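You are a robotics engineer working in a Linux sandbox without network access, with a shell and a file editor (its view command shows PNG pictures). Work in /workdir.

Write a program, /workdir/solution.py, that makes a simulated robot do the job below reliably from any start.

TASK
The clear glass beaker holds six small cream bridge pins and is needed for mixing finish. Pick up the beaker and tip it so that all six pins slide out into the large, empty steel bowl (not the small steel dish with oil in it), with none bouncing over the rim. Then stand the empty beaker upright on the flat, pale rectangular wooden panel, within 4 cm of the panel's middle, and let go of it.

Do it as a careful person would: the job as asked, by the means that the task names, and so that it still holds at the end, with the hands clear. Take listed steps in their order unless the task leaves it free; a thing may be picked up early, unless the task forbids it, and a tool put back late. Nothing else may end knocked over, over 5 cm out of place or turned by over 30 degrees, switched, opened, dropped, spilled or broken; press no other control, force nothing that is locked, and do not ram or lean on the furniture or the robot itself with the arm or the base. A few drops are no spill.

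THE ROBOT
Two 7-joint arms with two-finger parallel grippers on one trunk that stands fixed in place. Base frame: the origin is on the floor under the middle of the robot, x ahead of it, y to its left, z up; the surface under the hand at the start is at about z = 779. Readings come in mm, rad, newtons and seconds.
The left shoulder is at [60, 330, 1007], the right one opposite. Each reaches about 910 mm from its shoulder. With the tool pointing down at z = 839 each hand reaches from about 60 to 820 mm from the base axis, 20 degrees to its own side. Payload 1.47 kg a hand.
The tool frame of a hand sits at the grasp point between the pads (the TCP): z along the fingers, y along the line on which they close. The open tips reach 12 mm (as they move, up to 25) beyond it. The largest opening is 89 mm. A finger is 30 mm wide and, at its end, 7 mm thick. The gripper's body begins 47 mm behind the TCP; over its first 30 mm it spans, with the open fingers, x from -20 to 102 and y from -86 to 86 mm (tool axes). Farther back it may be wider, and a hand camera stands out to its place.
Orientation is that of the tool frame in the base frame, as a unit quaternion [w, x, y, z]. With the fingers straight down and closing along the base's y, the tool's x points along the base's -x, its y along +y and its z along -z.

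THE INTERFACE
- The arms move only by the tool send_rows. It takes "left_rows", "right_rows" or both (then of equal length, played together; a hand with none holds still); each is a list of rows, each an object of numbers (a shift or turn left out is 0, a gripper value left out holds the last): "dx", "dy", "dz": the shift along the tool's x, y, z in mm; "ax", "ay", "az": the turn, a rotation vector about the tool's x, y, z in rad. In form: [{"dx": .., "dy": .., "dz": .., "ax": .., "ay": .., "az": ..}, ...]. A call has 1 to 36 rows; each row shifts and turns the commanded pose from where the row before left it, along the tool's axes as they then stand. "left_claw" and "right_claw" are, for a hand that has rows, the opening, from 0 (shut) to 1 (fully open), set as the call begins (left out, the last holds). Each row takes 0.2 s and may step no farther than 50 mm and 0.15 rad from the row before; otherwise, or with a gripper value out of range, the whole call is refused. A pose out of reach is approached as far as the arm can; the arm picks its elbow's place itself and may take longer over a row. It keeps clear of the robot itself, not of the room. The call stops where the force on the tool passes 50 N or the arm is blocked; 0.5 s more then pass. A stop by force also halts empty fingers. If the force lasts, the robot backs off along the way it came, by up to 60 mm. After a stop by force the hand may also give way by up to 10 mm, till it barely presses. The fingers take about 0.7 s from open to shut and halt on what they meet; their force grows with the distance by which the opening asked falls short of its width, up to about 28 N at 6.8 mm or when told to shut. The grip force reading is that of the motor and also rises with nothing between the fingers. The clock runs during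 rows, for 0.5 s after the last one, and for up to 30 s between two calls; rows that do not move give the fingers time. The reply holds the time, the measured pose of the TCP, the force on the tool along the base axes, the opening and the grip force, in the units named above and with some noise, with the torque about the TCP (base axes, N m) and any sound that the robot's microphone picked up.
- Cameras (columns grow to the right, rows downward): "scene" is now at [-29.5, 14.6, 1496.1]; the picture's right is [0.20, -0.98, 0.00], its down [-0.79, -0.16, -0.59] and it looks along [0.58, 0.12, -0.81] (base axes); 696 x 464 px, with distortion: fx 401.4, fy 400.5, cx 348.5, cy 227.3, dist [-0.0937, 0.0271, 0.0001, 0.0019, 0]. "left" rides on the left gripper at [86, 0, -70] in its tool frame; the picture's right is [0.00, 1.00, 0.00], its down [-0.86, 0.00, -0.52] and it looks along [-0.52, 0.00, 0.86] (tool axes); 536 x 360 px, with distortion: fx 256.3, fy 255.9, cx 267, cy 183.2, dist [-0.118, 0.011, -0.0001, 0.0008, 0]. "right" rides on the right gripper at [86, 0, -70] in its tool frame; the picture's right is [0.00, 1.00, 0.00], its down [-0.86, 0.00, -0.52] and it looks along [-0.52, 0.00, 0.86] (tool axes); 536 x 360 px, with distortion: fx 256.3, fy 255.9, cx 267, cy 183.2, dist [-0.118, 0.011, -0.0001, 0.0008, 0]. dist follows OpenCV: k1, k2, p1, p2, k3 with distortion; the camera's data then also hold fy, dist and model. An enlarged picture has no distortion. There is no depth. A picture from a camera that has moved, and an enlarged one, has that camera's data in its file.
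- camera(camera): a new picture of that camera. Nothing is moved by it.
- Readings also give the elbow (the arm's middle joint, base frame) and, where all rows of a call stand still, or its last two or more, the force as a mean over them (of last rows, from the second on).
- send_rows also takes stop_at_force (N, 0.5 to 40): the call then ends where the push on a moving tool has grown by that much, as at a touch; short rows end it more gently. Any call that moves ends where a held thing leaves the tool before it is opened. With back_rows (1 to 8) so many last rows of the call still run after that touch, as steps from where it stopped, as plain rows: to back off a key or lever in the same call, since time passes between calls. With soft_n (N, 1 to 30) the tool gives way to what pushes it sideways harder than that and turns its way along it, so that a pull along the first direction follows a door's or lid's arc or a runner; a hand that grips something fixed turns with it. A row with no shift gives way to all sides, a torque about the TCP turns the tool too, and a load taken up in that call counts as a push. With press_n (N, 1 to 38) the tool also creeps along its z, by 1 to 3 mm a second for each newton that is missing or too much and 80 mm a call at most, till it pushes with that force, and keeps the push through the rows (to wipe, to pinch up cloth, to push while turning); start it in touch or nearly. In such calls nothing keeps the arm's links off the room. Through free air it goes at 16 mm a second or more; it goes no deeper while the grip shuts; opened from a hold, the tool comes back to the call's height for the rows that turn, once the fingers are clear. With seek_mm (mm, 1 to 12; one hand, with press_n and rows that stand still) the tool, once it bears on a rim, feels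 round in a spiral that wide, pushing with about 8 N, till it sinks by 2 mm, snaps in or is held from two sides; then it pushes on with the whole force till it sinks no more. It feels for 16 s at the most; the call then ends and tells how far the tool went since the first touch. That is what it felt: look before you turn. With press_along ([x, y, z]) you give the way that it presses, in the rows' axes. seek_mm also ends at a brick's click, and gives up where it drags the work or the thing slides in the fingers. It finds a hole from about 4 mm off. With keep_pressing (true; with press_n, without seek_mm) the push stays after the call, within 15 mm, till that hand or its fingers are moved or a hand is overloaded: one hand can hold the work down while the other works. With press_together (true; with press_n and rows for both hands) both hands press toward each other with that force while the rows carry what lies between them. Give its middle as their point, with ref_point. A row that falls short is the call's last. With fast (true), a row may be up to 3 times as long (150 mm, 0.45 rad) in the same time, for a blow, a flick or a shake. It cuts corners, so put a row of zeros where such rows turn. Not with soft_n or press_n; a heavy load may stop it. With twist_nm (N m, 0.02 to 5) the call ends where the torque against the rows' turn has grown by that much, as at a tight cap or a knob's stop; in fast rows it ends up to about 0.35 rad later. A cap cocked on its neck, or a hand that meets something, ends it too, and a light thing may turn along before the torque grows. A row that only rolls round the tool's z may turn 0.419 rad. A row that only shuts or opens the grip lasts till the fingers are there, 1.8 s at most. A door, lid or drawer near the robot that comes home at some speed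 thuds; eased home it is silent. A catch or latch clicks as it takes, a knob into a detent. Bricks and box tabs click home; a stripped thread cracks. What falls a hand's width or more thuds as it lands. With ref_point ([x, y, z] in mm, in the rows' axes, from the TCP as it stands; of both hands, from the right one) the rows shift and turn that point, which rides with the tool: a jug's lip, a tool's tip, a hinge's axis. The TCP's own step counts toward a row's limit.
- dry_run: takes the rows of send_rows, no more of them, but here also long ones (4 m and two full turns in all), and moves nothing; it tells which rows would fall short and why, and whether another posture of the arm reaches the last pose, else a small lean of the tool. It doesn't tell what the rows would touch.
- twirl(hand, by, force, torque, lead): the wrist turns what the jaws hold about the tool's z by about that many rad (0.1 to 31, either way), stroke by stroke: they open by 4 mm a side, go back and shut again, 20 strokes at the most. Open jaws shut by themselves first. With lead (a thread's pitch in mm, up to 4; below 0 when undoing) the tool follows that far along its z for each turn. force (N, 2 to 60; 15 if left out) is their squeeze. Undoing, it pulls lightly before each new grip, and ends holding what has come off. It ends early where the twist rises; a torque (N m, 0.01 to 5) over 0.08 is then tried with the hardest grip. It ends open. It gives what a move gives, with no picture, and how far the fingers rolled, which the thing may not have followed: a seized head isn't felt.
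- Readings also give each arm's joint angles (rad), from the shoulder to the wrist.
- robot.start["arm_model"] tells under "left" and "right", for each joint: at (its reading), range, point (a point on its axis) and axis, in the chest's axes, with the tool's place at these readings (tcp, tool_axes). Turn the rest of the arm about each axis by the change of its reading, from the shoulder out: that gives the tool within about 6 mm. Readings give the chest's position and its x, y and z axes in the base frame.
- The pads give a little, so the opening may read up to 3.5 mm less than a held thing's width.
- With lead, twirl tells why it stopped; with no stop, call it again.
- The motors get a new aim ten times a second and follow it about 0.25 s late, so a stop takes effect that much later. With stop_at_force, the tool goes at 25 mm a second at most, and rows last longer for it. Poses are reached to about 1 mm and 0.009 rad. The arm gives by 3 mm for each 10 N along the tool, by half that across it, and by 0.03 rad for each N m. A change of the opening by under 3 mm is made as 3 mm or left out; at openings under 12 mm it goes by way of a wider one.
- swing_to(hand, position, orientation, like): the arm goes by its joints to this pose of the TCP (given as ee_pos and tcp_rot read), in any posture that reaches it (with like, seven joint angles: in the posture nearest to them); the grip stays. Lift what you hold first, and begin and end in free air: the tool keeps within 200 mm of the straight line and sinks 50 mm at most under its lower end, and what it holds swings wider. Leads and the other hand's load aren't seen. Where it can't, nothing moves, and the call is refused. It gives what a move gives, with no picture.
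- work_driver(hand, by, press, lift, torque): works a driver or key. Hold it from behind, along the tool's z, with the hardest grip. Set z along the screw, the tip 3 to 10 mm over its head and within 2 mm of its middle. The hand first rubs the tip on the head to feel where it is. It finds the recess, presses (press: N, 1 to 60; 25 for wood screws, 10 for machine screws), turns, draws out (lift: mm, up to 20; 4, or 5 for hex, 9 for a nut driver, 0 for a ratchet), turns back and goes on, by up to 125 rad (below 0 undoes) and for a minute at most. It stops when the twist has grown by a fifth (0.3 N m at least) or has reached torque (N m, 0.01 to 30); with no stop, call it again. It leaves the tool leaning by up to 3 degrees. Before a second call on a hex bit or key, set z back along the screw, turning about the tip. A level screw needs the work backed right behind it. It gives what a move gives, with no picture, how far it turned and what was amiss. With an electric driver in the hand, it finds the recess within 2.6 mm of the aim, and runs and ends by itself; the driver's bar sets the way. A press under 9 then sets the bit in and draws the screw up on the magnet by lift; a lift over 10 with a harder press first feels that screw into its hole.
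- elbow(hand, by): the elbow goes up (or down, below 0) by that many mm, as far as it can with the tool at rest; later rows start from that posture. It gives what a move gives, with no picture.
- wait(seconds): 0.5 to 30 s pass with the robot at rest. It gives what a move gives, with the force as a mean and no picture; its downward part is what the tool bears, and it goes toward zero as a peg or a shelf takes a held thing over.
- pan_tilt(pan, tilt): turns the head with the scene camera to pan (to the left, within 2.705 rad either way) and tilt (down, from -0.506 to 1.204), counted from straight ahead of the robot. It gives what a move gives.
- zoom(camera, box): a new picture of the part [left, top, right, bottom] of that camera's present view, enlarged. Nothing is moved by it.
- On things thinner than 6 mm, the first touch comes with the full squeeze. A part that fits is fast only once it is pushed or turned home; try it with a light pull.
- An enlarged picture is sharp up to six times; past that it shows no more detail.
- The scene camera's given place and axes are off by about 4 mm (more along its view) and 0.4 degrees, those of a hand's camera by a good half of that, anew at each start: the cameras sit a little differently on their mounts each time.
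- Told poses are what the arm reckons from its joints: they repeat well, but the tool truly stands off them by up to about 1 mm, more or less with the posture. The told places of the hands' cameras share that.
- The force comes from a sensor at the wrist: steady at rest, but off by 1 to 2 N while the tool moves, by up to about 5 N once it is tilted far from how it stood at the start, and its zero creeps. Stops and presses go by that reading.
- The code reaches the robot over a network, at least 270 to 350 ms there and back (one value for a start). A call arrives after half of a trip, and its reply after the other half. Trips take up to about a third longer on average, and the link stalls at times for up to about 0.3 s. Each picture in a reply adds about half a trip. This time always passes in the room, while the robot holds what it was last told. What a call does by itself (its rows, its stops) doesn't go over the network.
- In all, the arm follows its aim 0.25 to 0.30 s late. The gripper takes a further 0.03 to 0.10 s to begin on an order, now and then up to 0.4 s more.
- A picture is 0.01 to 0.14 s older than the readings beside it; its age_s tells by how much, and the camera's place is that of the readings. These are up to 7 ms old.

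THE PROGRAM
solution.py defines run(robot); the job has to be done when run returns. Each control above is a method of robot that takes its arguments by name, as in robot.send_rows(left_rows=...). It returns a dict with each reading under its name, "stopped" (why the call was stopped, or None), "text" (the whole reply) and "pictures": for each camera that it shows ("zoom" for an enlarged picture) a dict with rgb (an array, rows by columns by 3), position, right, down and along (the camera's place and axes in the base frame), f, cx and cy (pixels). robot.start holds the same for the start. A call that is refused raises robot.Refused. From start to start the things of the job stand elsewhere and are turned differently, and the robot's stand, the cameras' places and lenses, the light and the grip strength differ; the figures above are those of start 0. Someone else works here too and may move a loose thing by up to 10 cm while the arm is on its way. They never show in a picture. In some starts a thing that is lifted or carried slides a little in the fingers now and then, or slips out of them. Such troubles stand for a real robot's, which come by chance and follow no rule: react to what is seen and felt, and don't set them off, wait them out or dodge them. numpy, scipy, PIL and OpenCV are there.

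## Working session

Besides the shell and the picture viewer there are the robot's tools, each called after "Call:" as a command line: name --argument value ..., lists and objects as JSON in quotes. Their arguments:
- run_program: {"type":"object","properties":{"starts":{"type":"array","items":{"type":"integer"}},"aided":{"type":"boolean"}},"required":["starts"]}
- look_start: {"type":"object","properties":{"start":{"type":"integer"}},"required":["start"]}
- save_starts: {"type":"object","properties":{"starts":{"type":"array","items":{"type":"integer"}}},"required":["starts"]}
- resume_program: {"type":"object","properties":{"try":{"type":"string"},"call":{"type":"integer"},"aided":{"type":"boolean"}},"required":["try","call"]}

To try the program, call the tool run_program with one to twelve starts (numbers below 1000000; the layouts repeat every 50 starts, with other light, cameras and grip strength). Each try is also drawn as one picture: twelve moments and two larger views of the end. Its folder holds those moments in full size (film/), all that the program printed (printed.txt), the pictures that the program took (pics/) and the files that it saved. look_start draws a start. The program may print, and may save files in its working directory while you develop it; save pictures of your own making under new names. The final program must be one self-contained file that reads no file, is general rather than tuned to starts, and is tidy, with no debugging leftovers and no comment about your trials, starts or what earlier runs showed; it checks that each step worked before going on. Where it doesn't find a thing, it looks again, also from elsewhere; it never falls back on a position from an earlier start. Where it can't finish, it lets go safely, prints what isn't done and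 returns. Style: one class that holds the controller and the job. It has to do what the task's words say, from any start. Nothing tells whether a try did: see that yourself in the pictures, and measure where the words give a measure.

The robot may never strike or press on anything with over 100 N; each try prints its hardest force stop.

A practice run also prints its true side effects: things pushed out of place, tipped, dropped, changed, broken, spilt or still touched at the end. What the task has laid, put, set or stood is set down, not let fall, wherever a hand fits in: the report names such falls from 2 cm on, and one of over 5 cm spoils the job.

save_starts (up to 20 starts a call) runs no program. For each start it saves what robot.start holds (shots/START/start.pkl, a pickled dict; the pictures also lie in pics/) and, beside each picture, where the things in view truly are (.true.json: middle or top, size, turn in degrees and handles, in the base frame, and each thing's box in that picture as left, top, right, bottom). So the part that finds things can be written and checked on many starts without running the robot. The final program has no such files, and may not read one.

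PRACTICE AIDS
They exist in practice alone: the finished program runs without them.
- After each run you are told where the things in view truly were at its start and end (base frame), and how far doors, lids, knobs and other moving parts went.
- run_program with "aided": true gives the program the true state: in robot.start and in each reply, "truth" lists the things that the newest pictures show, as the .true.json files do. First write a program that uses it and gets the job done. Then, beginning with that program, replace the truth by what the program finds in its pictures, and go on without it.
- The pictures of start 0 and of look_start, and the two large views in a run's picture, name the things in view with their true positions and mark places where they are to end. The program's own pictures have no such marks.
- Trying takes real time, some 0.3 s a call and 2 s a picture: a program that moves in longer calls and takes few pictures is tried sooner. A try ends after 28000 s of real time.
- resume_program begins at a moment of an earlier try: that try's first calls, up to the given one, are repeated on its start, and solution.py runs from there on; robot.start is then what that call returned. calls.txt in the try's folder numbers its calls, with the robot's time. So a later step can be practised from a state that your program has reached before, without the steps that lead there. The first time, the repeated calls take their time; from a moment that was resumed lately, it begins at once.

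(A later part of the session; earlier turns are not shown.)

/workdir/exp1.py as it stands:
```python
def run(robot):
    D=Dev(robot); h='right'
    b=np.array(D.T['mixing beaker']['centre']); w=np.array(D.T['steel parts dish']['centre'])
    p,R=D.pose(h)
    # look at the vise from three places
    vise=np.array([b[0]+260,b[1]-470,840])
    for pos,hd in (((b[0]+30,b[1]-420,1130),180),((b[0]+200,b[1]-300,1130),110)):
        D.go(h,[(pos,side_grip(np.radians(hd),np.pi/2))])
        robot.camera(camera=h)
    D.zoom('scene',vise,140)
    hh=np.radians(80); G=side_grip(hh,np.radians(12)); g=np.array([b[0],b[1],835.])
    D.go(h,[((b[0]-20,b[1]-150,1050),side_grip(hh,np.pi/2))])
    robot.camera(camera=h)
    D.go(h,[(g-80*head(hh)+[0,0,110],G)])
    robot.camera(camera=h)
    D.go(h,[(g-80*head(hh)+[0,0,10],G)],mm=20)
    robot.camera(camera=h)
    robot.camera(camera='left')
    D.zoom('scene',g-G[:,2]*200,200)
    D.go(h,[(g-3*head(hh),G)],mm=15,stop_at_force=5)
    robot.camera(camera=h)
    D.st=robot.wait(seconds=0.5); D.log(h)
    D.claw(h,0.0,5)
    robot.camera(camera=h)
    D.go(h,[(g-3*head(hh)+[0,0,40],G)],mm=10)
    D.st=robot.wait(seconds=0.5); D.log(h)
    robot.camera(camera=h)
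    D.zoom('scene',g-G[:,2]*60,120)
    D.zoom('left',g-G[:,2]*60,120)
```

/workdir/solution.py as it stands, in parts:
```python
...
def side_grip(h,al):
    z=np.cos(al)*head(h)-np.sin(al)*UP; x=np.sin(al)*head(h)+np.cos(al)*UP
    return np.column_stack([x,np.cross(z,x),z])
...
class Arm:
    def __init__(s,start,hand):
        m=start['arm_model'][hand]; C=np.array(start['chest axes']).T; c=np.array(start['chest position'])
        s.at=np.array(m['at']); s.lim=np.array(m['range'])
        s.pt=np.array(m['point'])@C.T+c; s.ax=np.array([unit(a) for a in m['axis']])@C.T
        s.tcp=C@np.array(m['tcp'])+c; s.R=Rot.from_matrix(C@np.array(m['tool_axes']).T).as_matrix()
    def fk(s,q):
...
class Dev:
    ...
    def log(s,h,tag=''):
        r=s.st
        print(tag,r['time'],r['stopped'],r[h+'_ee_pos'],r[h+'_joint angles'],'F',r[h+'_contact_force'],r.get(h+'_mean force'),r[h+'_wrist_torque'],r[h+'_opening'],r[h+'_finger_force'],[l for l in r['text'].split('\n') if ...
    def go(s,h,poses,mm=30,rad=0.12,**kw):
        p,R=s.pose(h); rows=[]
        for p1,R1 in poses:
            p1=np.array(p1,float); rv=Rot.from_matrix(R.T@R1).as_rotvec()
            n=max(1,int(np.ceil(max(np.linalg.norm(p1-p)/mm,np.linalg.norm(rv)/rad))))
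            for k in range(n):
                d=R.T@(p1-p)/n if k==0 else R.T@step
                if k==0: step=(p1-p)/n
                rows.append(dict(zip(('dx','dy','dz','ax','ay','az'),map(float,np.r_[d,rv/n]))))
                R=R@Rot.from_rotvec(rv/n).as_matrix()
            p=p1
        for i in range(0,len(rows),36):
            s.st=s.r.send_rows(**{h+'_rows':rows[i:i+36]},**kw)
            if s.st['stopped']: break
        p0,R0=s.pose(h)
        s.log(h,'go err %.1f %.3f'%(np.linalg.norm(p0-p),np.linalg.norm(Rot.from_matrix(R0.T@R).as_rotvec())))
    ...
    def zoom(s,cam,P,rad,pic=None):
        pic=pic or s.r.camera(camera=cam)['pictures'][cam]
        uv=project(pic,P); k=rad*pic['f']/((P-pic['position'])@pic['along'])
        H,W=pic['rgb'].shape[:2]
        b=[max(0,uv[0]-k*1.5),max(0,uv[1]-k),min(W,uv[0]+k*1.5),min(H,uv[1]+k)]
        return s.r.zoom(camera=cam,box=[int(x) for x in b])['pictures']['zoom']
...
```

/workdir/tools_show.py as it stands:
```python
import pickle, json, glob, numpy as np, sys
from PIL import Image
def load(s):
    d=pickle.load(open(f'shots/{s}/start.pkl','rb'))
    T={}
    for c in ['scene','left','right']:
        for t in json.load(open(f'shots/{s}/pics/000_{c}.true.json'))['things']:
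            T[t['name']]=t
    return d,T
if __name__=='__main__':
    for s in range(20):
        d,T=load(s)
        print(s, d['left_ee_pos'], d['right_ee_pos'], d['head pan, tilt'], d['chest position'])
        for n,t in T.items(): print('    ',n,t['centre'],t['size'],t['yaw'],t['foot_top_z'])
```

```bash
cd /workdir && cat > job.py <<'E'
"""Tip the bridge pins from the beaker into the steel bowl, then stand the beaker on the panel.

The beaker is gripped from the side with the hand camera above it, so that the
camera sees its rim and contents all the time. It is tipped sideways, along the
bench, with the hand above it and the lip low over the bowl.

Lengths are in mm and angles in rad. Poses are 4 x 4 matrices in the base frame
and may come in stacks. The beaker's frame sits in the middle of its foot, with z
along its axis and x pointing away from the hand.
"""
import cv2
import numpy as np
from scipy.spatial.transform import Rotation

rad = np.radians
inv = np.linalg.inv

BENCH = 779.0
BEAKER_R, BEAKER_H = 34.5, 94.0
BOWL_R, BOWL_H = 73.5, 42.0
PANEL_L, PANEL_W, PANEL_H = 200.0, 110.0, 12.0
GRIP_HEIGHT, GRIP_PITCH = 53.0, rad(12)
PINS = 6

# For each thing: the height and radius of its outline, the grid step of the search, the least score.
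OUTLINES = {
    'beaker': (BEAKER_H, 36, 2.0, 0.38),
    'bowl': (BOWL_H, 76, 2.5, 0.55),
    'panel': (PANEL_H, 115, 3.5, 0.80),
}

# Balls (x, y, z, radius) in the tool frame that cover fingers, knuckles, body, camera and wrist.
HAND = np.array([
    (0, 42, 6, 12), (0, -42, 6, 12), (0, 45, -15, 15), (0, -45, -15, 15),
    (0, 68, -62, 18), (0, -68, -62, 18), (0, 22, -80, 34), (0, -22, -80, 34),
    (0, 15, -115, 38), (0, -15, -115, 38), (86, 0, -70, 22), (0, 0, -170, 42), (0, 0, -220, 44),
], float)

# Height of the lip over the bench for each tilt in degrees: as low as the beaker's foot, which
# overhangs the bowl's surroundings, and the hand camera, which nears the far rim, allow.
LIP_TILT = (65, 85, 95, 105, 115, 125, 145)
LIP_HEIGHT = (125, 92, 76, 59, 49, 54, 84)


def shift(x=0.0, y=0.0, z=0.0):
    x, y, z = np.broadcast_arrays(x, y, z)
    pose = np.tile(np.eye(4), x.shape + (1, 1))
    pose[..., :3, 3] = np.stack([x, y, z], -1)
    return pose


def turn(axis, angle):
    x, y, z = np.eye(3)['xyz'.index(axis)] if isinstance(axis, str) else axis
    cross = np.array([[0, -z, y, 0], [z, 0, -x, 0], [-y, x, 0, 0], [0, 0, 0, 0]])
    angle = np.asarray(angle, float)[..., None, None]
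    return np.eye(4) + np.sin(angle) * cross + (1 - np.cos(angle)) * (cross @ cross)


def rotvec(pose):
    flat = Rotation.from_matrix(pose[..., :3, :3].reshape(-1, 3, 3)).as_rotvec()
    return flat.reshape(pose.shape[:-2] + (3,))


def place(pose, points):
    """Points given in the frame of a pose, or of each pose of a stack, in the base frame."""
    return np.asarray(points, float) @ np.swapaxes(pose[..., :3, :3], -1, -2) + pose[..., None, :3, 3]


def between(keys, mm, angle):
    """Poses that lead from the first key pose through the others in bounded steps."""
    keys = np.broadcast_arrays(*keys)
    poses = []
    for a, b in zip(keys, keys[1:]):
        way, spin = b[..., :3, 3] - a[..., :3, 3], rotvec(inv(a) @ b)
        need = max(np.linalg.norm(way, axis=-1).max() / mm, np.linalg.norm(spin, axis=-1).max() / angle)
        for t in np.linspace(0, 1, max(1, int(np.ceil(need))) + 1)[1:]:
            pose = a.copy()
            pose[..., :3, 3] += t * way
            part = Rotation.from_rotvec(t * spin.reshape(-1, 3)).as_matrix()
            pose[..., :3, :3] = a[..., :3, :3] @ part.reshape(spin.shape + (3,))
            poses.append(pose)
    return poses


def bearing(vector):
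    return np.arctan2(vector[..., 1], vector[..., 0])


def grid(*axes):
    return [values.ravel() for values in np.meshgrid(*axes, indexing='ij')]


def circle(count):
    angle = np.arange(count) * 2 * np.pi / count
    return np.c_[np.cos(angle), np.sin(angle), np.zeros(count)]


def project(pic, points):
    """Pixel places of base frame points; far outside the picture for those it cannot show."""
    ray = np.asarray(points, float) - pic['position']
    depth = np.maximum(ray @ pic['along'], 1e-3)
    x, y = ray @ pic['right'] / depth, ray @ pic['down'] / depth
    r2 = x * x + y * y
    k1, k2, p1, p2, k3 = pic.get('dist', np.zeros(5))
    gain = 1 + r2 * (k1 + r2 * (k2 + r2 * k3))
    u = pic['f'] * (x * gain + 2 * p1 * x * y + p2 * (r2 + 2 * x * x)) + pic['cx']
    v = pic.get('fy', pic['f']) * (y * gain + p1 * (r2 + 2 * y * y) + 2 * p2 * x * y) + pic['cy']
    return np.where((r2 < 2.6)[..., None], np.stack([u, v], -1), -1e4).astype(np.float32)


def sample(image, pixels):
    """Values of an image at a two-dimensional array of pixel places, and which of them lie in it."""
    u, v = pixels[..., 0], pixels[..., 1]
    seen = (u > 1) & (u < image.shape[1] - 2) & (v > 1) & (v < image.shape[0] - 2)
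    return cv2.remap(image, u, v, cv2.INTER_LINEAR), seen


def tones(rgb):
    """Log brightness, warmth (red over blue) and yellowness (green over red) of colours."""
    red, green, blue = np.moveaxis(np.log(rgb.astype(np.float32) + 4), -1, 0)
    return green, red - blue, green - red


def woody(light, warm):
    return (warm > 0.25) & (warm < 0.85) & (light > 4.3)


def overhead(pic, centre, height, cells, step):
    """Tones of a picture laid on a level plane: rows run along x, columns along y."""
    offsets = np.arange(-cells, cells + 1) * step
    x, y = np.meshgrid(centre[0] + offsets, centre[1] + offsets, indexing='ij')
    distance = np.linalg.norm(np.r_[centre, BENCH + height] - pic['position'])
    blur = max(0.5, 0.45 * step * pic['f'] / distance)
    image = cv2.GaussianBlur(pic['rgb'].astype(np.float32), (0, 0), blur)
    rgb, seen = sample(image, project(pic, np.dstack([x, y, np.full_like(x, BENCH + height)])))
    return (*tones(rgb), seen)


class BeakerJob:
    def __init__(self, robot):
        self.robot = robot
        self.state = robot.start
        self.hand = 'right'
        self.arms = {hand: self.read_arm(hand) for hand in ('left', 'right')}
        self.lenses = dict(robot.start['pictures'])
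        self.mounts = {hand: inv(self.tool(hand)) @ self.camera_pose(self.lenses[hand]) for hand in self.arms}
        self.places = {}
        self.front = 0.0
        self.side_grip = shift(-1, 0, GRIP_HEIGHT) @ turn('y', np.pi / 2 + GRIP_PITCH) @ turn('z', np.pi)
        self.grip = None
        self.rim_offset = np.eye(4)
        self.poured = False
        self.standing = False

    # ---- Moving ----

    def command(self, name, **arguments):
        self.state = getattr(self.robot, name)(**arguments)
        return self.state

    def reading(self, name, hand=None):
        return np.array(self.state[f'{hand or self.hand}_{name}'], float)

    def tool(self, hand=None):
        pose = shift(*self.reading('ee_pos', hand))
        pose[:3, :3] = Rotation.from_quat(np.roll(self.reading('tcp_rot', hand), -1)).as_matrix()
        return pose

    def move(self, keys, mm=30.0, angle=0.11, hand=None, **options):
        """Leads the tool through key poses; tells whether it arrived."""
        hand = hand or self.hand
        poses = [self.tool(hand)]
        poses += between(poses + list(keys), mm, angle)
        steps = [inv(a) @ b for a, b in zip(poses, poses[1:])]
        names = ('dx', 'dy', 'dz', 'ax', 'ay', 'az')
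        rows = [dict(zip(names, np.r_[step[:3, 3], rotvec(step)].tolist())) for step in steps]
        for first in range(0, len(rows), 36):
            if self.command('send_rows', **{f'{hand}_rows': rows[first:first + 36]}, **options)['stopped']:
                return False
        miss = inv(self.tool(hand)) @ poses[-1]
        return np.linalg.norm(miss[:3, 3]) < 5 and np.linalg.norm(rotvec(miss)) < 0.05

    def set_claw(self, opening):
        self.command('send_rows', **{f'{self.hand}_rows': [{}] * 5, f'{self.hand}_claw': opening})

    def swing(self, pose, joints, hand=None):
        quaternion = np.roll(Rotation.from_matrix(pose[:3, :3]).as_quat(), 1)
        try:
            self.command('swing_to', hand=hand or self.hand, position=pose[:3, 3].tolist(),
                         orientation=quaternion.tolist(), like=np.asarray(joints).tolist())
        except self.robot.Refused:
            return False
        return not self.state['stopped']

    def park(self, hand):
        """Takes an empty hand up and out to its own side, with the fingers down."""
        shoulder = self.arms[hand]['points'][0]
        aside = shift(*(shoulder + [250, np.sign(shoulder[1]) * 130, 220])) @ turn('y', np.pi)
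        if self.tool(hand)[2, 2] < -0.9:
            return self.move([aside], mm=45, hand=hand)
        return self.swing(aside, self.arms[hand]['joints'], hand)

    # ---- Foreseeing the arm's posture ----

    def read_arm(self, hand):
        model = self.robot.start['arm_model'][hand]
        chest = shift(*self.robot.start['chest position'])
        chest[:3, :3] = np.transpose(self.robot.start['chest axes'])
        tool = shift(*model['tcp'])
        tool[:3, :3] = Rotation.from_matrix(np.transpose(model['tool_axes'])).as_matrix()
        axes = model['axis'] @ chest[:3, :3].T
        return {'joints': np.array(model['at']), 'limits': np.transpose(model['range']), 'tool': chest @ tool,
                'points': place(chest, model['point']), 'axes': axes / np.linalg.norm(axes, axis=1, keepdims=True)}

    def forward(self, joints):
        """Tool pose, joint places and joint axes for each row of joint angles."""
        arm = self.arms[self.hand]
        chain = np.tile(np.eye(4), (len(joints), 1, 1))
        points, axes = [], []
        for point, axis, change in zip(arm['points'], arm['axes'], (joints - arm['joints']).T):
            points.append(chain[:, :3, :3] @ point + chain[:, :3, 3])
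            axes.append(chain[:, :3, :3] @ axis)
            chain = chain @ shift(*point) @ turn(axis, change) @ shift(*-point)
        return chain @ arm['tool'], np.stack(points, 1), np.stack(axes, 1)

    def reach(self, joints, goal, rounds):
        """Joint angles that reach the goal by the least change, as the arm does, and the miss in mm."""
        for left in range(rounds, -1, -1):
            tool, points, axes = self.forward(joints)
            error = np.c_[(goal[..., :3, 3] - tool[:, :3, 3]) / 1000, rotvec(goal @ inv(tool))]
            if left == 0:
                return joints, np.linalg.norm(error * np.repeat([1000, 200], 3), axis=1)
            effect = np.concatenate([np.cross(axes, tool[:, None, :3, 3] - points) / 1000, axes], 2)
            normal = np.swapaxes(effect, 1, 2) @ effect + 1e-4 * np.eye(6)
            change = (effect @ np.linalg.solve(normal, error[..., None]))[..., 0]
            change /= np.maximum(1, 2 * np.abs(change).max(1, keepdims=True))
            joints = np.clip(joints + change, *self.arms[self.hand]['limits'])

    def postures(self, goals):
        """Elbow-up postures that reach the goals, and the index of the goal that each reaches."""
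        shoulder = self.arms[self.hand]['points'][0]
        inward = -np.sign(shoulder[1]) * bearing(place(goals, [[0, 0, -250]])[:, 0] - shoulder)
        index, swivel = grid(np.arange(len(goals)), np.linspace(-0.9, 0.9, 5))
        seeds = np.tile([0, 0.55, 0, 2.1, 2.0, 1.1, -2.5], (len(index), 1))
        seeds[:, 0], seeds[:, 2] = inward[index] + swivel, -swivel
        joints, miss = self.reach(seeds, goals[index], 25)
        return joints[miss < 1], index[miss < 1]

    def clearance(self, joints):
        """The arm's room from bench and bowl, and from where tall things may stand behind and beside the bowl."""
        tool, points, axes = self.forward(joints)
        wrist, elbow, pivot = points[:, 5], points[:, 3], axes[:, 5]
        links = [wrist + 45 * pivot, wrist - 45 * pivot] + [wrist + t * (elbow - wrist) for t in (0.3, 0.55, 0.8, 1)]
        balls = np.concatenate([place(tool, HAND[:, :3]), np.stack(links, 1)], 1)
        radii = np.r_[HAND[:, 3], 55, 55, 75, 60, 55, 70]
        back, left, up = np.moveaxis(place(inv(shift(*self.places['bowl'], BENCH) @ turn('z', self.front)), balls), -1, 0)

        def block(*gaps):
            return np.linalg.norm(np.maximum(gaps, 0), axis=0) + np.minimum(np.max(gaps, 0), 0)

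        known = np.minimum(up, block(np.hypot(back, left) - BOWL_R, up - BOWL_H))
        unknown = np.min([block(BOWL_R - back, up - 330), block(left + BOWL_R, -90 - back, up - 75),
                          block(left + BOWL_R + 60, -90 - back, up - 130)], 0)
        return (known - radii).min(1), (unknown - radii).min(1)

    def strain(self, joints, keys):
        """How near each route comes to any limit (0 is easy, above 3 unfit), and its last posture."""
        low, high = self.arms[self.hand]['limits']
        worst = 0
        for goal in between(keys, 45, 0.2):
            before = joints
            joints, miss = self.reach(joints, goal, 3)
            known, unknown = self.clearance(joints)
            worst = np.maximum(worst, np.c_[
                miss / 1.5,
                (0.35 - np.minimum(joints - low, high - joints).min(1)) / 0.3,
                np.minimum((0.6 - joints[:, 5]) / 0.4, 2),
                np.maximum(joints[:, 3] - 2.5, 0.95 - joints[:, 3]) / 0.4,
                (np.abs(joints - before).max(1) - 0.25) / 0.3,
                (14 - known) / 5,
                np.minimum((15 - unknown) / 20, 1.3 - unknown / 300)])
        return np.linalg.norm(worst, axis=1), joints

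    # ---- Seeing ----

    @staticmethod
    def camera_pose(pic):
        pose = shift(*pic['position'])
        pose[:3, :3] = np.c_[pic['right'], pic['down'], pic['along']]
        return pose

    def picture(self, camera):
        self.lenses[camera] = self.robot.camera(camera=camera)['pictures'][camera]
        return self.lenses[camera]

    def close_up(self, camera, point, radius):
        """An enlarged picture of the space round a point, or None if the camera doesn't face it."""
        lens = dict(self.lenses[camera])
        if camera in self.mounts:
            pose = self.tool(camera) @ self.mounts[camera]
            lens.update(zip(('right', 'down', 'along', 'position'), pose[:3].T))
        size = np.array(lens['rgb'].shape[1::-1])
        middle = project(lens, point)
        if np.any(middle < 0) or np.any(middle > size):
            return None
        half = radius * lens['f'] / ((point - lens['position']) @ lens['along'])
        box = np.r_[np.maximum(middle - half, 0), np.minimum(middle + half, size)]
        return self.robot.zoom(camera=camera, box=[int(edge) for edge in box])['pictures']['zoom']

    def face(self, point):
        way = point - self.lenses['scene']['position']
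        self.command('pan_tilt', pan=float(bearing(way)), tilt=float(min(1.2, np.arctan2(-way[2], np.hypot(*way[:2])))))
        self.picture('scene')

    @staticmethod
    def match(pic, thing, centre, reach):
        """The score and place of the best fit of a thing's top outline within reach of a centre."""
        height, radius, step, _ = OUTLINES[thing]
        cells, pad = int(reach / step), int((radius + 10) / step) + 2
        light, warm, yellow, seen = overhead(pic, centre, height, cells + pad, step)
        grey = np.clip((0.38 - warm) / 0.2, 0, 1) * (light > 3.2)
        wood = woody(light, warm)
        pale = (light + 4 * yellow) * wood

        def at(image, offset):
            i, j = np.round(offset[:2] / step).astype(int) + pad
            return image[i:i + 2 * cells + 1, j:j + 2 * cells + 1]

        def evidence(point, inner, outer):
            if thing == 'beaker':
                dark = (np.minimum(at(light, inner), at(light, outer)) - at(light, point)) / 0.15
                return np.clip(dark, -0.3, 1) * (1 - at(grey, inner) * (1 - at(grey, outer)))
            if thing == 'bowl':
                border = np.minimum(np.abs(at(light, inner) - at(light, outer)), 0.4)
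                return np.minimum(at(grey, inner), at(grey, 0.6 * point)) * np.maximum(1 - at(grey, outer), border)
            paler = np.clip((at(pale, inner) - at(pale, outer)) / 0.2, -0.5, 1)
            return paler * at(wood, inner) * at(wood, 0.7 * point)

        if thing == 'panel':
            sides = np.array([(x * PANEL_L / 2, s * PANEL_W / 2, 0, 0, s, 0) for s in (1, -1) for x in np.linspace(-0.9, 0.9, 10)]
                             + [(s * PANEL_L / 2, y * PANEL_W / 2, 0, s, 0, 0) for s in (1, -1) for y in np.linspace(-0.8, 0.8, 8)])
            shapes = [(place(yaw, sides[:, :3]), place(yaw, sides[:, 3:])) for yaw in turn('z', rad(np.arange(0, 180, 4)))]
        else:
            shapes = [(circle(48) * (BEAKER_R if thing == 'beaker' else BOWL_R), circle(48))]
        score = 0
        for points, normals in shapes:
            total, count = np.zeros((2, 2 * cells + 1, 2 * cells + 1), np.float32)
            for point, gap in zip(points, normals * (4 if thing == 'beaker' else 5)):
                shown = at(seen, point - gap) & at(seen, point + gap)
                total += evidence(point, point - gap, point + gap) * shown
                count += shown
            score = np.maximum(score, total / np.maximum(count, 0.75 * len(points)))
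        cell = np.indices(score.shape).reshape(2, -1).T
        near = np.linalg.norm(cell - cell[score.argmax()], axis=1) * step < 12
        return float(score.max()), centre + (cell[near & (score.ravel() >= score.max() - 0.04)].mean(0) - cells) * step

    def look_near(self, thing, cameras, reach=130):
        """Looks for a thing round its last place with one camera after another; tells whether it was seen."""
        height, radius, _, least = OUTLINES[thing]
        for camera in cameras:
            point = np.r_[self.places[thing], BENCH + height]
            if camera == self.hand and np.linalg.norm(self.tool()[:3, 3] - point) < 220:
                pic = self.picture(camera)
            else:
                pic = self.close_up(camera, point, reach + radius)
            if pic is not None:
                score, spot = self.match(pic, thing, self.places[thing], reach)
                if score >= least:
                    self.places[thing] = spot
                    return True
        return False

    def search(self, thing, pictures):
        """Searches whole pictures for a thing and confirms the best fits in enlarged ones."""
        fits = [(*self.match(pic, thing, np.array([500.0, -50.0]), 800), camera) for camera, pic in pictures.items()]
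        for score, spot, camera in sorted(fits, key=lambda fit: -fit[0]):
            if score > 0.8 * OUTLINES[thing][3]:
                self.places[thing] = spot
                if self.look_near(thing, [camera], 30):
                    return True
        self.places.pop(thing, None)
        return False

    def find(self, thing):
        """Searches the whole bench for a thing, from other viewpoints if need be."""
        for heading in (None, 0, -0.7, 0.7):
            if heading is not None:
                if self.grip is None and heading == 0:
                    self.park(self.hand)
                self.face(place(turn('z', heading), [[550, 0, BENCH]])[0])
            if self.search(thing, {camera: self.picture(camera) for camera in self.lenses}):
                return
        raise RuntimeError(f'the {thing} cannot be found')

    def bench_direction(self, pic):
        """The direction that leads into the bench, from the longest straight border of its wood."""
        light, warm, _, seen = overhead(pic, self.places['beaker'], 0, 200, 3.0)
        border = cv2.morphologyEx(woody(light, warm).astype(np.uint8), cv2.MORPH_GRADIENT, np.ones((3, 3)))
        lines = cv2.HoughLines(border * cv2.erode(seen.astype(np.uint8), np.ones((9, 9))), 1, rad(1), 60)
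        toward = bearing(self.places['beaker'])
        if lines is None:
            return toward
        return toward + (np.pi / 4 - lines[0, 0, 1] - toward) % (np.pi / 2) - np.pi / 4

    @staticmethod
    def fit_rim(pic, beaker, spans):
        """The score and pose of the beaker near a guess, from its dark rim in a close picture.

        The spans tell how far it may be off along its x, y and z and about the line between the pads.
        """
        light = cv2.GaussianBlur(tones(pic['rgb'])[0], (0, 0), 1.0)
        rim = circle(48) * BEAKER_R + [0, 0, BEAKER_H]

        def poses(x, y, z, pitch):
            return beaker @ shift(x, y, z + GRIP_HEIGHT) @ turn('y', pitch) @ shift(z=-GRIP_HEIGHT)

        def scores(stack):
            points = place(stack, rim)
            pixels = project(pic, points)
            along = np.roll(pixels, -1, 1) - np.roll(pixels, 1, 1)
            across = along[..., ::-1] * [1, -1] / (np.linalg.norm(along, axis=-1, keepdims=True) + 1e-6)
            gap = across * (1.5 + 2.2 * pic['f'] / np.linalg.norm(points - pic['position'], axis=-1, keepdims=True))
            (on, _), (one, seen), (other, seen_too) = (sample(light, (pixels + k * gap).astype(np.float32)) for k in (0, 1, -1))
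            dark = np.tanh(np.maximum(np.minimum(one, other) - on, -0.1) / 0.35)
            return (dark * seen * seen_too).sum(1) / np.maximum((seen & seen_too).sum(1), 36)

        best, steps = np.zeros(4), np.array([1.5, 1.5, 1.5, rad(2.5)]) * (np.array(spans) > 0)
        counts = np.ceil(np.array(spans) / np.maximum(steps, 1e-9))
        for _ in range(4):
            trials = np.transpose(grid(*[mid + np.arange(-n, n + 1) * step for mid, n, step in zip(best, counts, steps)]))
            score = np.concatenate([scores(poses(*trials[i:i + 8000].T)) for i in range(0, len(trials), 8000)])
            best, steps, counts = trials[score.argmax()], steps / 2, np.minimum(counts, 3)
        return float(score.max()), poses(*best)

    def pin_mask(self, pic):
        """Pixels of the pins' cream colour, which is less red than wood and warmer than steel."""
        light, warm, yellow = tones(cv2.GaussianBlur(pic['rgb'], (0, 0), 1.2))
        return (warm > 0.17) & (warm < 0.6) & (yellow + 0.4 * warm > 0.055) & (light > 4.0)

    # ---- The beaker in the hand ----

    def beaker(self):
        return self.tool() @ inv(self.grip)

    def holding(self):
        return self.grip is not None and self.reading('opening') > 1.5 * BEAKER_R

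    def check_grip(self):
        """Measures anew how the beaker sits in the fingers; tells whether it is still held."""
        if not self.holding():
            return False
        score, seen = self.fit_rim(self.picture(self.hand), self.beaker() @ inv(self.rim_offset), (15, 1.5, 21, rad(20)))
        if score > 0.25:
            self.grip = inv(seen @ self.rim_offset) @ self.tool()
        return True

    def carry(self, beakers, **options):
        """Leads the held beaker through poses; tells whether it arrived still held."""
        return self.move([pose @ self.grip for pose in beakers], **{'mm': 24, 'angle': 0.08, **options}) and self.holding()

    def upright(self, spot, height, heading):
        return shift(spot[0], spot[1], BENCH + height) @ turn('z', heading)

    def tipped(self, degrees, way):
        """The beaker tilted over the bowl; way is the pour's heading, the hand's lean and the lip's side offset."""
        heading, lean, aside = way
        lip = shift(*self.places['bowl'], BENCH + np.interp(degrees, LIP_TILT, LIP_HEIGHT)) @ turn('z', heading)
        return lip @ shift(-12, aside) @ turn('y', rad(degrees)) @ shift(-BEAKER_R, 0, -BEAKER_H) @ turn('z', -lean)

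    def pour_ways(self):
        return np.array(grid(self.front + rad([90, 75, 105]), rad([12, 24, 0, 36]), [15, 6]))

    def side_headings(self, spot):
        shoulder = self.arms[self.hand]['points'][0]
        return bearing(spot - shoulder[:2]) - np.sign(shoulder[1]) * rad(np.arange(0, 111, 10.0))

    # ---- The job ----

    def survey(self):
        for thing in OUTLINES:
            self.search(thing, self.robot.start['pictures'])
        self.park('left')
        for thing in OUTLINES:
            if thing not in self.places:
                self.find(thing)
        self.face(np.r_[np.mean(list(self.places.values()), 0), BENCH])
        self.front = self.bench_direction(self.lenses['scene'])

    def plan_grip(self, height):
        """The heading and posture for the grip from which the rest of the job is easiest."""
        headings = self.side_headings(self.places['beaker'])
        joints, index = self.postures(self.upright(self.places['beaker'], height, headings) @ shift(-80, 0, 190) @ self.side_grip)
        if not len(joints):
            raise RuntimeError('the beaker is out of reach')
        beakers = self.upright(self.places['beaker'], height, headings[index])
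        route = [beakers @ shift(x, 0, z) @ self.side_grip for x, z in ((-80, 190), (-80, 8), (0, 0), (0, 60))]
        strain, lifted = self.strain(joints, route)
        best = np.argsort(strain, kind='stable')[:12]
        if not self.poured:
            ways = self.pour_ways()
            grips, way = grid(best, np.arange(ways.shape[1]))
            pour = [self.tipped(tilt, ways[:, way]) @ self.side_grip for tilt in LIP_TILT[:-1]]
            further = self.strain(lifted[grips], [route[-1][grips]] + pour)[0].reshape(len(best), -1).min(1)
            best = best[np.argsort(np.hypot(strain[best], further), kind='stable')]
        if strain[best[0]] > 3:
            raise RuntimeError('there is no room to grip the beaker')
        return headings[index[best[0]]], joints[best[0]]

    def pick_up(self, height=0.0):
        """Grips the standing beaker from the side and lifts it; tells whether it is held."""
        heading, joints = self.plan_grip(height)
        planned = self.upright(self.places['beaker'], height, heading)
        if not (self.swing(planned @ shift(-80, 0, 190) @ self.side_grip, joints)
                and self.move([planned @ shift(-80, 0, 100) @ self.side_grip])):
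            return False
        if not self.look_near('beaker', [self.hand]) or np.linalg.norm(self.places['beaker'] - planned[:2, 3]) > 25:
            return False
        beaker = self.upright(self.places['beaker'], height, heading)
        for back, up, span in ((80, 8, 12), (35, 0, 7), (0, 0, 5)):
            if not self.move([beaker @ shift(-back, 0, up) @ self.side_grip], mm=20 if back > 50 else 5, **({} if back > 50 else {'stop_at_force': 6})):
                return False
            score, seen = self.fit_rim(self.picture(self.hand), beaker, (span, span, 5, 0))
            if score < 0.25:
                return False
            beaker = self.upright(seen[:2, 3], height, heading)
        self.places['beaker'] = beaker[:2, 3]
        self.set_claw(0.0)
        self.grip = self.side_grip
        score, seen = self.fit_rim(self.picture(self.hand), beaker, (5, 5, 5, rad(5)))
        if not self.holding() or score < 0.25:
            return False
        beaker = self.upright(self.tool()[:2, 3], height, heading)
        beaker = beaker @ shift((inv(beaker) @ seen)[0, 3])
        self.grip, self.rim_offset = inv(beaker) @ self.tool(), inv(seen) @ beaker
        self.carry([beaker @ shift(z=15)], mm=5)
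        return self.check_grip() and self.carry([beaker @ shift(z=60)], mm=12) and self.check_grip()

    def pour(self):
        """Tips the pins into the bowl and comes back upright; tells whether the beaker is still held."""
        home = self.beaker()
        self.look_near('bowl', ['scene'])
        ways = self.pour_ways()
        route = [self.tool()] + [self.tipped(tilt, ways) @ self.grip for tilt in LIP_TILT[:-1]]
        strain = self.strain(np.tile(self.reading('joint angles'), (ways.shape[1], 1)), route)[0]
        way = ways[:, strain.argmin()]
        if not (self.carry([self.tipped(65, way)]) and self.check_grip()):
            return False
        self.look_near('bowl', [self.hand])
        if not (self.carry([self.tipped(85, way)], mm=10, angle=0.04) and self.check_grip()):
            return False
        self.look_near('bowl', [self.hand])
        if not (self.carry([self.tipped(tilt, way) for tilt in range(85, 126, 10)], mm=5, angle=0.022) and self.check_grip()):
            return False
        self.poured = True
        if not (self.carry([self.tipped(95, way) @ shift(-15), self.tipped(65, way)]) and self.check_grip()):
            return False
        self.close_up(self.hand, np.r_[self.places['bowl'], BENCH + 15], 80)
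        return self.carry([home]) and self.check_grip()

    def set_down(self):
        """Stands the beaker on the middle of the panel and lets go; tells whether it did."""
        self.look_near('panel', ['scene', 'left'])
        headings = self.side_headings(self.places['panel'])
        beakers = self.upright(self.places['panel'], PANEL_H, headings)
        route = [self.tool()] + [beakers @ shift(x, 0, z) @ self.grip for x, z in ((0, 35), (0, 0), (-80, 8), (-80, 100))]
        strain = self.strain(np.tile(self.reading('joint angles'), (len(headings), 1)), route)[0]
        heading = headings[strain.argmin()]
        if not (self.carry([self.upright(self.places['panel'], PANEL_H + 35, heading)]) and self.check_grip()):
            return False
        self.look_near('panel', ['left', 'scene'])
        goal = self.upright(self.places['panel'], PANEL_H, heading)
        if not (self.carry([goal @ shift(z=6)], mm=8) and self.check_grip()):
            return False
        self.carry([goal @ shift(z=-6)], mm=1, stop_at_force=3)
        self.let_go()
        return True

    def let_go(self):
        self.set_claw(1.0)
        self.grip = None
        behind = self.tool() @ inv(self.side_grip) @ shift(-80, 0, 8)
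        self.move([behind @ self.side_grip], mm=12)
        self.move([behind @ shift(z=100) @ self.side_grip])

    def run(self):
        self.survey()
        for _ in range(3):
            if self.pick_up():
                break
            if self.grip is not None:
                return
            self.move([shift(z=80) @ self.tool()])
            self.look_near('beaker', ['scene'])
        else:
            return
        if self.pour() and self.set_down():
            self.picture(self.hand)


def run(robot):
    BeakerJob(robot).run()
E
cat > devwrap.py <<'E'


# ---- development wrapper ----
import time as _time
np.set_printoptions(precision=1, suppress=True, linewidth=220)
_NAMES = {'beaker': 'mixing beaker', 'bowl': 'steel parts dish', 'panel': 'spruce panel'}
class _Spy:
    def __init__(s, r):
        s.r = r; s.start = r.start; s.Refused = r.Refused; s.T = {}; s.n = 0; s.pins = []; s.note(r.start)
    def note(s, rep):
        s.fresh = set()
        for t in rep.get('truth') or []:
            if t['name'] in _NAMES.values():
                old = s.T.get(t['name'])
                if old and t['name'] != 'mixing beaker' and np.linalg.norm(np.subtract(old['centre'], t['centre'])) > 2:
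                    print('   !! MOVED', t['name'], old['centre'], t['centre'])
                s.T[t['name']] = t; s.fresh.add(t['name'])
        s.pins = [t['centre'] for t in rep.get('truth') or [] if t['name'] == 'bridge pin']
    def __getattr__(s, name):
        def f(**k):
            s.n += 1
            try: rep = getattr(s.r, name)(**k)
            except s.Refused as e:
                print('   !! REFUSED', name, e); raise
            s.note(rep)
            if 'time' in rep:
                h = 'left' if 'left_rows' in k or k.get('hand') == 'left' else 'right'
                extra = [l for l in rep['text'].split('\n') if not l.startswith(('left_', 'right_', 'chest', 'head', 'time', 'right joints', 'left joints'))]
                b = s.T.get('mixing beaker') if 'mixing beaker' in s.fresh else None
                print('#%d %.0fs %s %s n%d' % (s.n, rep['time'], name, h[0], len(k.get(h + '_rows', []))), [round(x) for x in rep[h + '_ee_pos']], [round(x, 2) for x in rep[h + '_joint angles']], 'F', rep[h + '_contact_force'], 'op', rep[h + '_opening'], rep[h + '_finger_force'],
                      (b['centre'], b['tilt']) if b else '', ('!! STOP ' + str(rep['stopped'])) if rep['stopped'] else '', ('!! ' + str(extra)) if extra else '')
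            return rep
        return f
class _Dev(BeakerJob):
    def match(self, pic, thing, centre, reach, *a, **k):
        r = BeakerJob.match(pic, thing, centre, reach, *a, **k); t = self.robot.T.get(_NAMES[thing])
        print('     match #%d' % self.robot.n, thing, 'reach', reach, '%.2f' % r[0], r[1], 'err', r[1] - t['centre'][:2] if t else '')
        return r
    def fit_rim(self, pic, beaker, spans):
        sc, B = BeakerJob.fit_rim(pic, beaker, spans); t = self.robot.T.get('mixing beaker')
        d = inv(beaker) @ B; c = place(B, [[0, 0, 47.5]])[0]
        g = inv(self.side_grip) if True else None
        rel = self.side_grip @ inv(self.tool()) @ B
        print('     rim #%d %.2f' % (self.robot.n, sc), 'in hand', place(rel, [[0, 0, GRIP_HEIGHT]])[0] - [0, 0, GRIP_HEIGHT], 'pitch %.1f' % np.degrees(rotvec(rel)[1]), 'tilt %.1f' % np.degrees(np.arccos(np.clip(B[2, 2], -1, 1))), 'err', (c - t['centre'], t['tilt']) if t else '')
        return sc, B
    def strain(self, joints, keys):
        s, q = BeakerJob.strain(self, joints, keys)
        print('     strain min %.2f of %d' % (s.min(), len(s)), q[s.argmin()].round(2).tolist())
        return s, q
def run(robot):
    j = _Dev(_Spy(robot))
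    try: j.run()
    finally: print('front %.1f' % np.degrees(j.front))
E
cat job.py devwrap.py > solution.py
python3 - <<'E'
import os,sys; os.chdir('/workdir'); sys.path.insert(0,'.')
from tools_show import load
from job import *
class R: pass
for s in range(40):
    d,T=load(s); r=R(); r.start=d; j=BeakerJob(r)
    j.places['beaker']=np.array(T['mixing beaker']['centre'][:2])
    print(s,[round(np.degrees(j.bench_direction(d['pictures'][c]))) for c in d['pictures']],T['mixing beaker']['yaw']+90,end=' | ')
print(j.side_grip.round(2))
E
```

```text
0 [0, -1, -1] 0.0 | 1 [0, 0, 0] 0.0 | 2 [1, 0, 0] 0.0 | 3 [0, 0, 0] 0.0 | 4 [0, 0, 0] 0.0 | 5 [0, -1, 0] 0.0 | 6 [0, 0, 0] 0.0 | 7 [0, 0, 0] 0.0 | 8 [-45, -45, -45] -45.0 | 9 [0, 0, 0] 0.0 | 10 [0, 0, 0] 0.0 | 11 [0, 0, 0] 0.0 | 12 [0, 0, 0] 0.0 | 13 [0, 0, 0] 0.0 | 14 [0, 0, 0] 0.0 | 15 [1, 0, 0] 0.0 | 16 [1, 0, 0] 0.0 | 17 [0, 0, 0] 0.0 | 18 [0, 0, 0] 0.0 | 19 [0, 0, 0] 0.0 | 20 [0, 0, 0] 0.0 | 21 [0, 1, 0] 0.0 | 22 [-45, -45, -45] -45.0 | 23 [0, 0, 0] 0.0 | 24 [1, 0, 0] 0.0 | 25 [0, 0, 0] 0.0 | 26 [0, -1, 0] 0.0 | 27 [0, 0, 0] 0.0 | 28 [0, 0, 0] 0.0 | 29 [1, 0, 0] 0.0 | 30 [0, 0, 0] 0.0 | 31 [0, -2, 0] 0.0 | 32 [0, 0, 0] 0.0 | 33 [0, 0, 0] 0.0 | 34 [0, -4, 1] 0.0 | 35 [0, 0, 0] 0.0 | 36 [-45, -45, -45] -45.0 | 37 [0, 0, 0] 0.0 | 38 [0, 1, 1] 0.0 | 39 [0, 0, 0] 0.0 | [[ 0.21  0.    0.98 -1.  ]
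 [ 0.   -1.    0.    0.  ]
 [ 0.98  0.   -0.21 53.  ]
 [ 0.    0.    0.    1.  ]]
```

Call:
run_program --starts '[0]' --aided true

```text
start 0: the program ran to its end; ended at 76 s after 46 calls; force stops 0; side effects: none; picture: runs/006_start0/film.png
truly, at the start (base frame, mm): mixing beaker middle [445.0, 22.0, 827.0], turned -90.0 degrees; steel parts dish middle [611.0, -263.0, 800.0], turned 150.0 degrees; spruce panel middle [417.0, 321.0, 785.0], turned 115.0 degrees; spare rosewood fretboard middle [585.0, 110.0, 783.0], turned -90.0 degrees
truly, at the end (base frame, mm): mixing beaker middle [411.0, 324.0, 839.0], turned -104.0 degrees; steel parts dish middle [611.0, -263.0, 800.0], turned 150.0 degrees; spruce panel middle [417.0, 321.0, 785.0], turned 115.0 degrees; spare rosewood fretboard middle [585.0, 110.0, 783.0], turned -90.0 degrees; bone saddle blank middle [623.0, -10.0, 781.0], turned -90.0 degrees; bone saddle blank middle [636.0, -13.0, 781.0], turned -90.0 degrees; polishing cloth middle [703.0, 428.0, 782.0], its own corners [[610.0, 525.0, 784.0], [604.0, 340.0, 782.0], [790.0, 334.0, 783.0], [796.0, 518.0, 782.0]], 100% lying open; bone saddle blank middle [650.0, -16.0, 781.0], turned -90.0 degrees; oil dish middle [715.0, 0.0, 791.0], turned -90.0 degrees; felt waxing pad middle [810.0, 290.0, 805.0], turned -90.0 degrees; black jack wire middle [601.0, 609.0, 802.0]; output jack middle [620.0, 600.0, 801.0], turned -80.0 degrees; white jack wire middle [639.0, 591.0, 802.0]; jack soldering jig middle [620.0, 600.0, 789.0], turned -80.0 degrees; bench scale tare button middle [794.0, 80.0, 798.0], slid to -0.0 (shut 0.0, open 2.0)
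truly, parts that move: bench scale tare button slides from 0 (shut) to 2 (open) mm: -0 at the start, -0 to -0 on the way, -0 at the end; vice jaw slides from 0 (shut) to 80 (open) mm: -0 at the start, -0 to -0 on the way, -0 at the end; vice screw bar turns from 0 (shut) to 200 (open) degrees: -0 at the start, -0 to -0 on the way, -0 at the end; second right small parts cabinet drawer slides from 0 (shut) to 125 (open) mm: 0 at the start, 0 to 0 on the way, 0 at the end; third right small parts cabinet drawer slides from 0 (shut) to 125 (open) mm: 0 at the start, 0 to 0 on the way, 0 at the end; spare tuning machine key turns from 0 (shut) to 360 (open) degrees: 0 at the start, 0 to 0 on the way, 0 at the end
3.5 -0.3  1.6] pitch -3.1 tilt 81.8 err (array([-0.2,  1.4,  3. ]), 85)
     match #28 bowl reach 130 0.71 [ 613.4 -270.7] err [ 2.4 -7.7]
#29 48s send_rows r n33 [596, -293, 891] [1.48, 1.12, -1.4, 1.97, 0.34, 0.86, -1.56] F [-2.0, 0.9, 0.9] op 68.4 27.4 ([599.0, -302.0, 888.0], 125)  
     rim #30 0.58 in hand [ 2.6 -0.7  0.8] pitch -3.8 tilt 121.0 err (array([-1.1,  2. ,  1.4]), 125)
#31 52s send_rows r n14 [598, -338, 925] [1.01, 0.38, -1.21, 2.02, 0.77, 0.95, -2.1] F [0.3, -1.0, -1.7] op 68.4 27.8 ([600.0, -340.0, 916.0], 65)  
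     rim #32 0.48 in hand [ 3.3 -0.1  1.4] pitch -2.8 tilt 62.0 err (array([-0.4, -0.9,  3.2]), 65)
#34 58s send_rows r n17 [446, 15, 890] [0.88, 0.51, -0.66, 2.18, 1.68, 1.63, -2.58] F [1.7, -2.0, -3.3] op 67.6 26.4 ([445.0, 21.0, 882.0], 6)  
     rim #35 0.70 in hand [ 1.5  0.5 -3.4] pitch -7.2 tilt 8.0 err (array([ 0.2, -3.1, -0.3]), 6)
     match #36 panel reach 130 1.00 [416.6 315.2] err [-0.4 -5.8]
     strain min 0.00 of 12 [1.25, 0.44, -0.49, 1.98, 2.08, 0.97, -2.34]
#37 63s send_rows r n13 [418, 310, 884] [1.24, 0.73, -0.4, 1.7, 2.23, 0.94, -2.37] F [1.3, -2.4, -2.8] op 67.6 27.0 ([419.0, 315.0, 875.0], 2)  
     rim #38 0.66 in hand [ 0.9  0.5 -3.3] pitch -7.2 tilt 4.0 err (array([-0.5, -3.1,  0.3]), 2)
     match #39 panel reach 130 0.83 [410.5 322.2] err [-6.5  1.2]
#40 66s send_rows r n4 [411, 317, 853] [1.24, 0.8, -0.38, 1.68, 2.28, 0.94, -2.41] F [1.2, -2.4, -3.3] op 67.6 26.5 ([411.0, 322.0, 844.0], 2)  
     rim #41 0.65 in hand [ 1.2 -0.1 -2.5] pitch -7.8 tilt 4.3 err (array([-0.2, -3.7,  0.7]), 2)
#42 69s send_rows r n12 [410, 318, 849] [1.23, 0.81, -0.38, 1.67, 2.28, 0.94, -2.41] F [1.6, -2.4, -1.6] op 67.6 26.7 ([411.0, 323.0, 840.0], 2) !! STOP stopped in row 9 (right hand): the force on the tool changed by as much as was asked; the commanded pose now lies on the row's line, as far along as the tool got !! ["stopped in row 9 (right hand): the force on the tool changed by as much as was asked; the commanded pose now lies on the row's line, as far along as the tool got"]
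#43 71s send_rows r n5 [410, 318, 849] [1.24, 0.81, -0.38, 1.67, 2.29, 0.93, -2.42] F [1.3, -2.2, -1.9] op 88.8 0.0 ([411.0, 324.0, 839.0], 0)  
#44 73s send_rows r n7 [412, 238, 862] [1.19, 0.62, -0.4, 1.96, 2.22, 1.04, -2.5] F [1.3, -2.1, -1.8] op 88.8 0.1 ([411.0, 324.0, 839.0], 0)  
#45 75s send_rows r n4 [410, 246, 962] [1.23, 0.41, -0.41, 1.94, 2.05, 0.89, -2.31] F [1.1, -2.4, -1.4] op 88.8 0.0 ([411.0, 324.0, 839.0], 0)  
front -0.0
```

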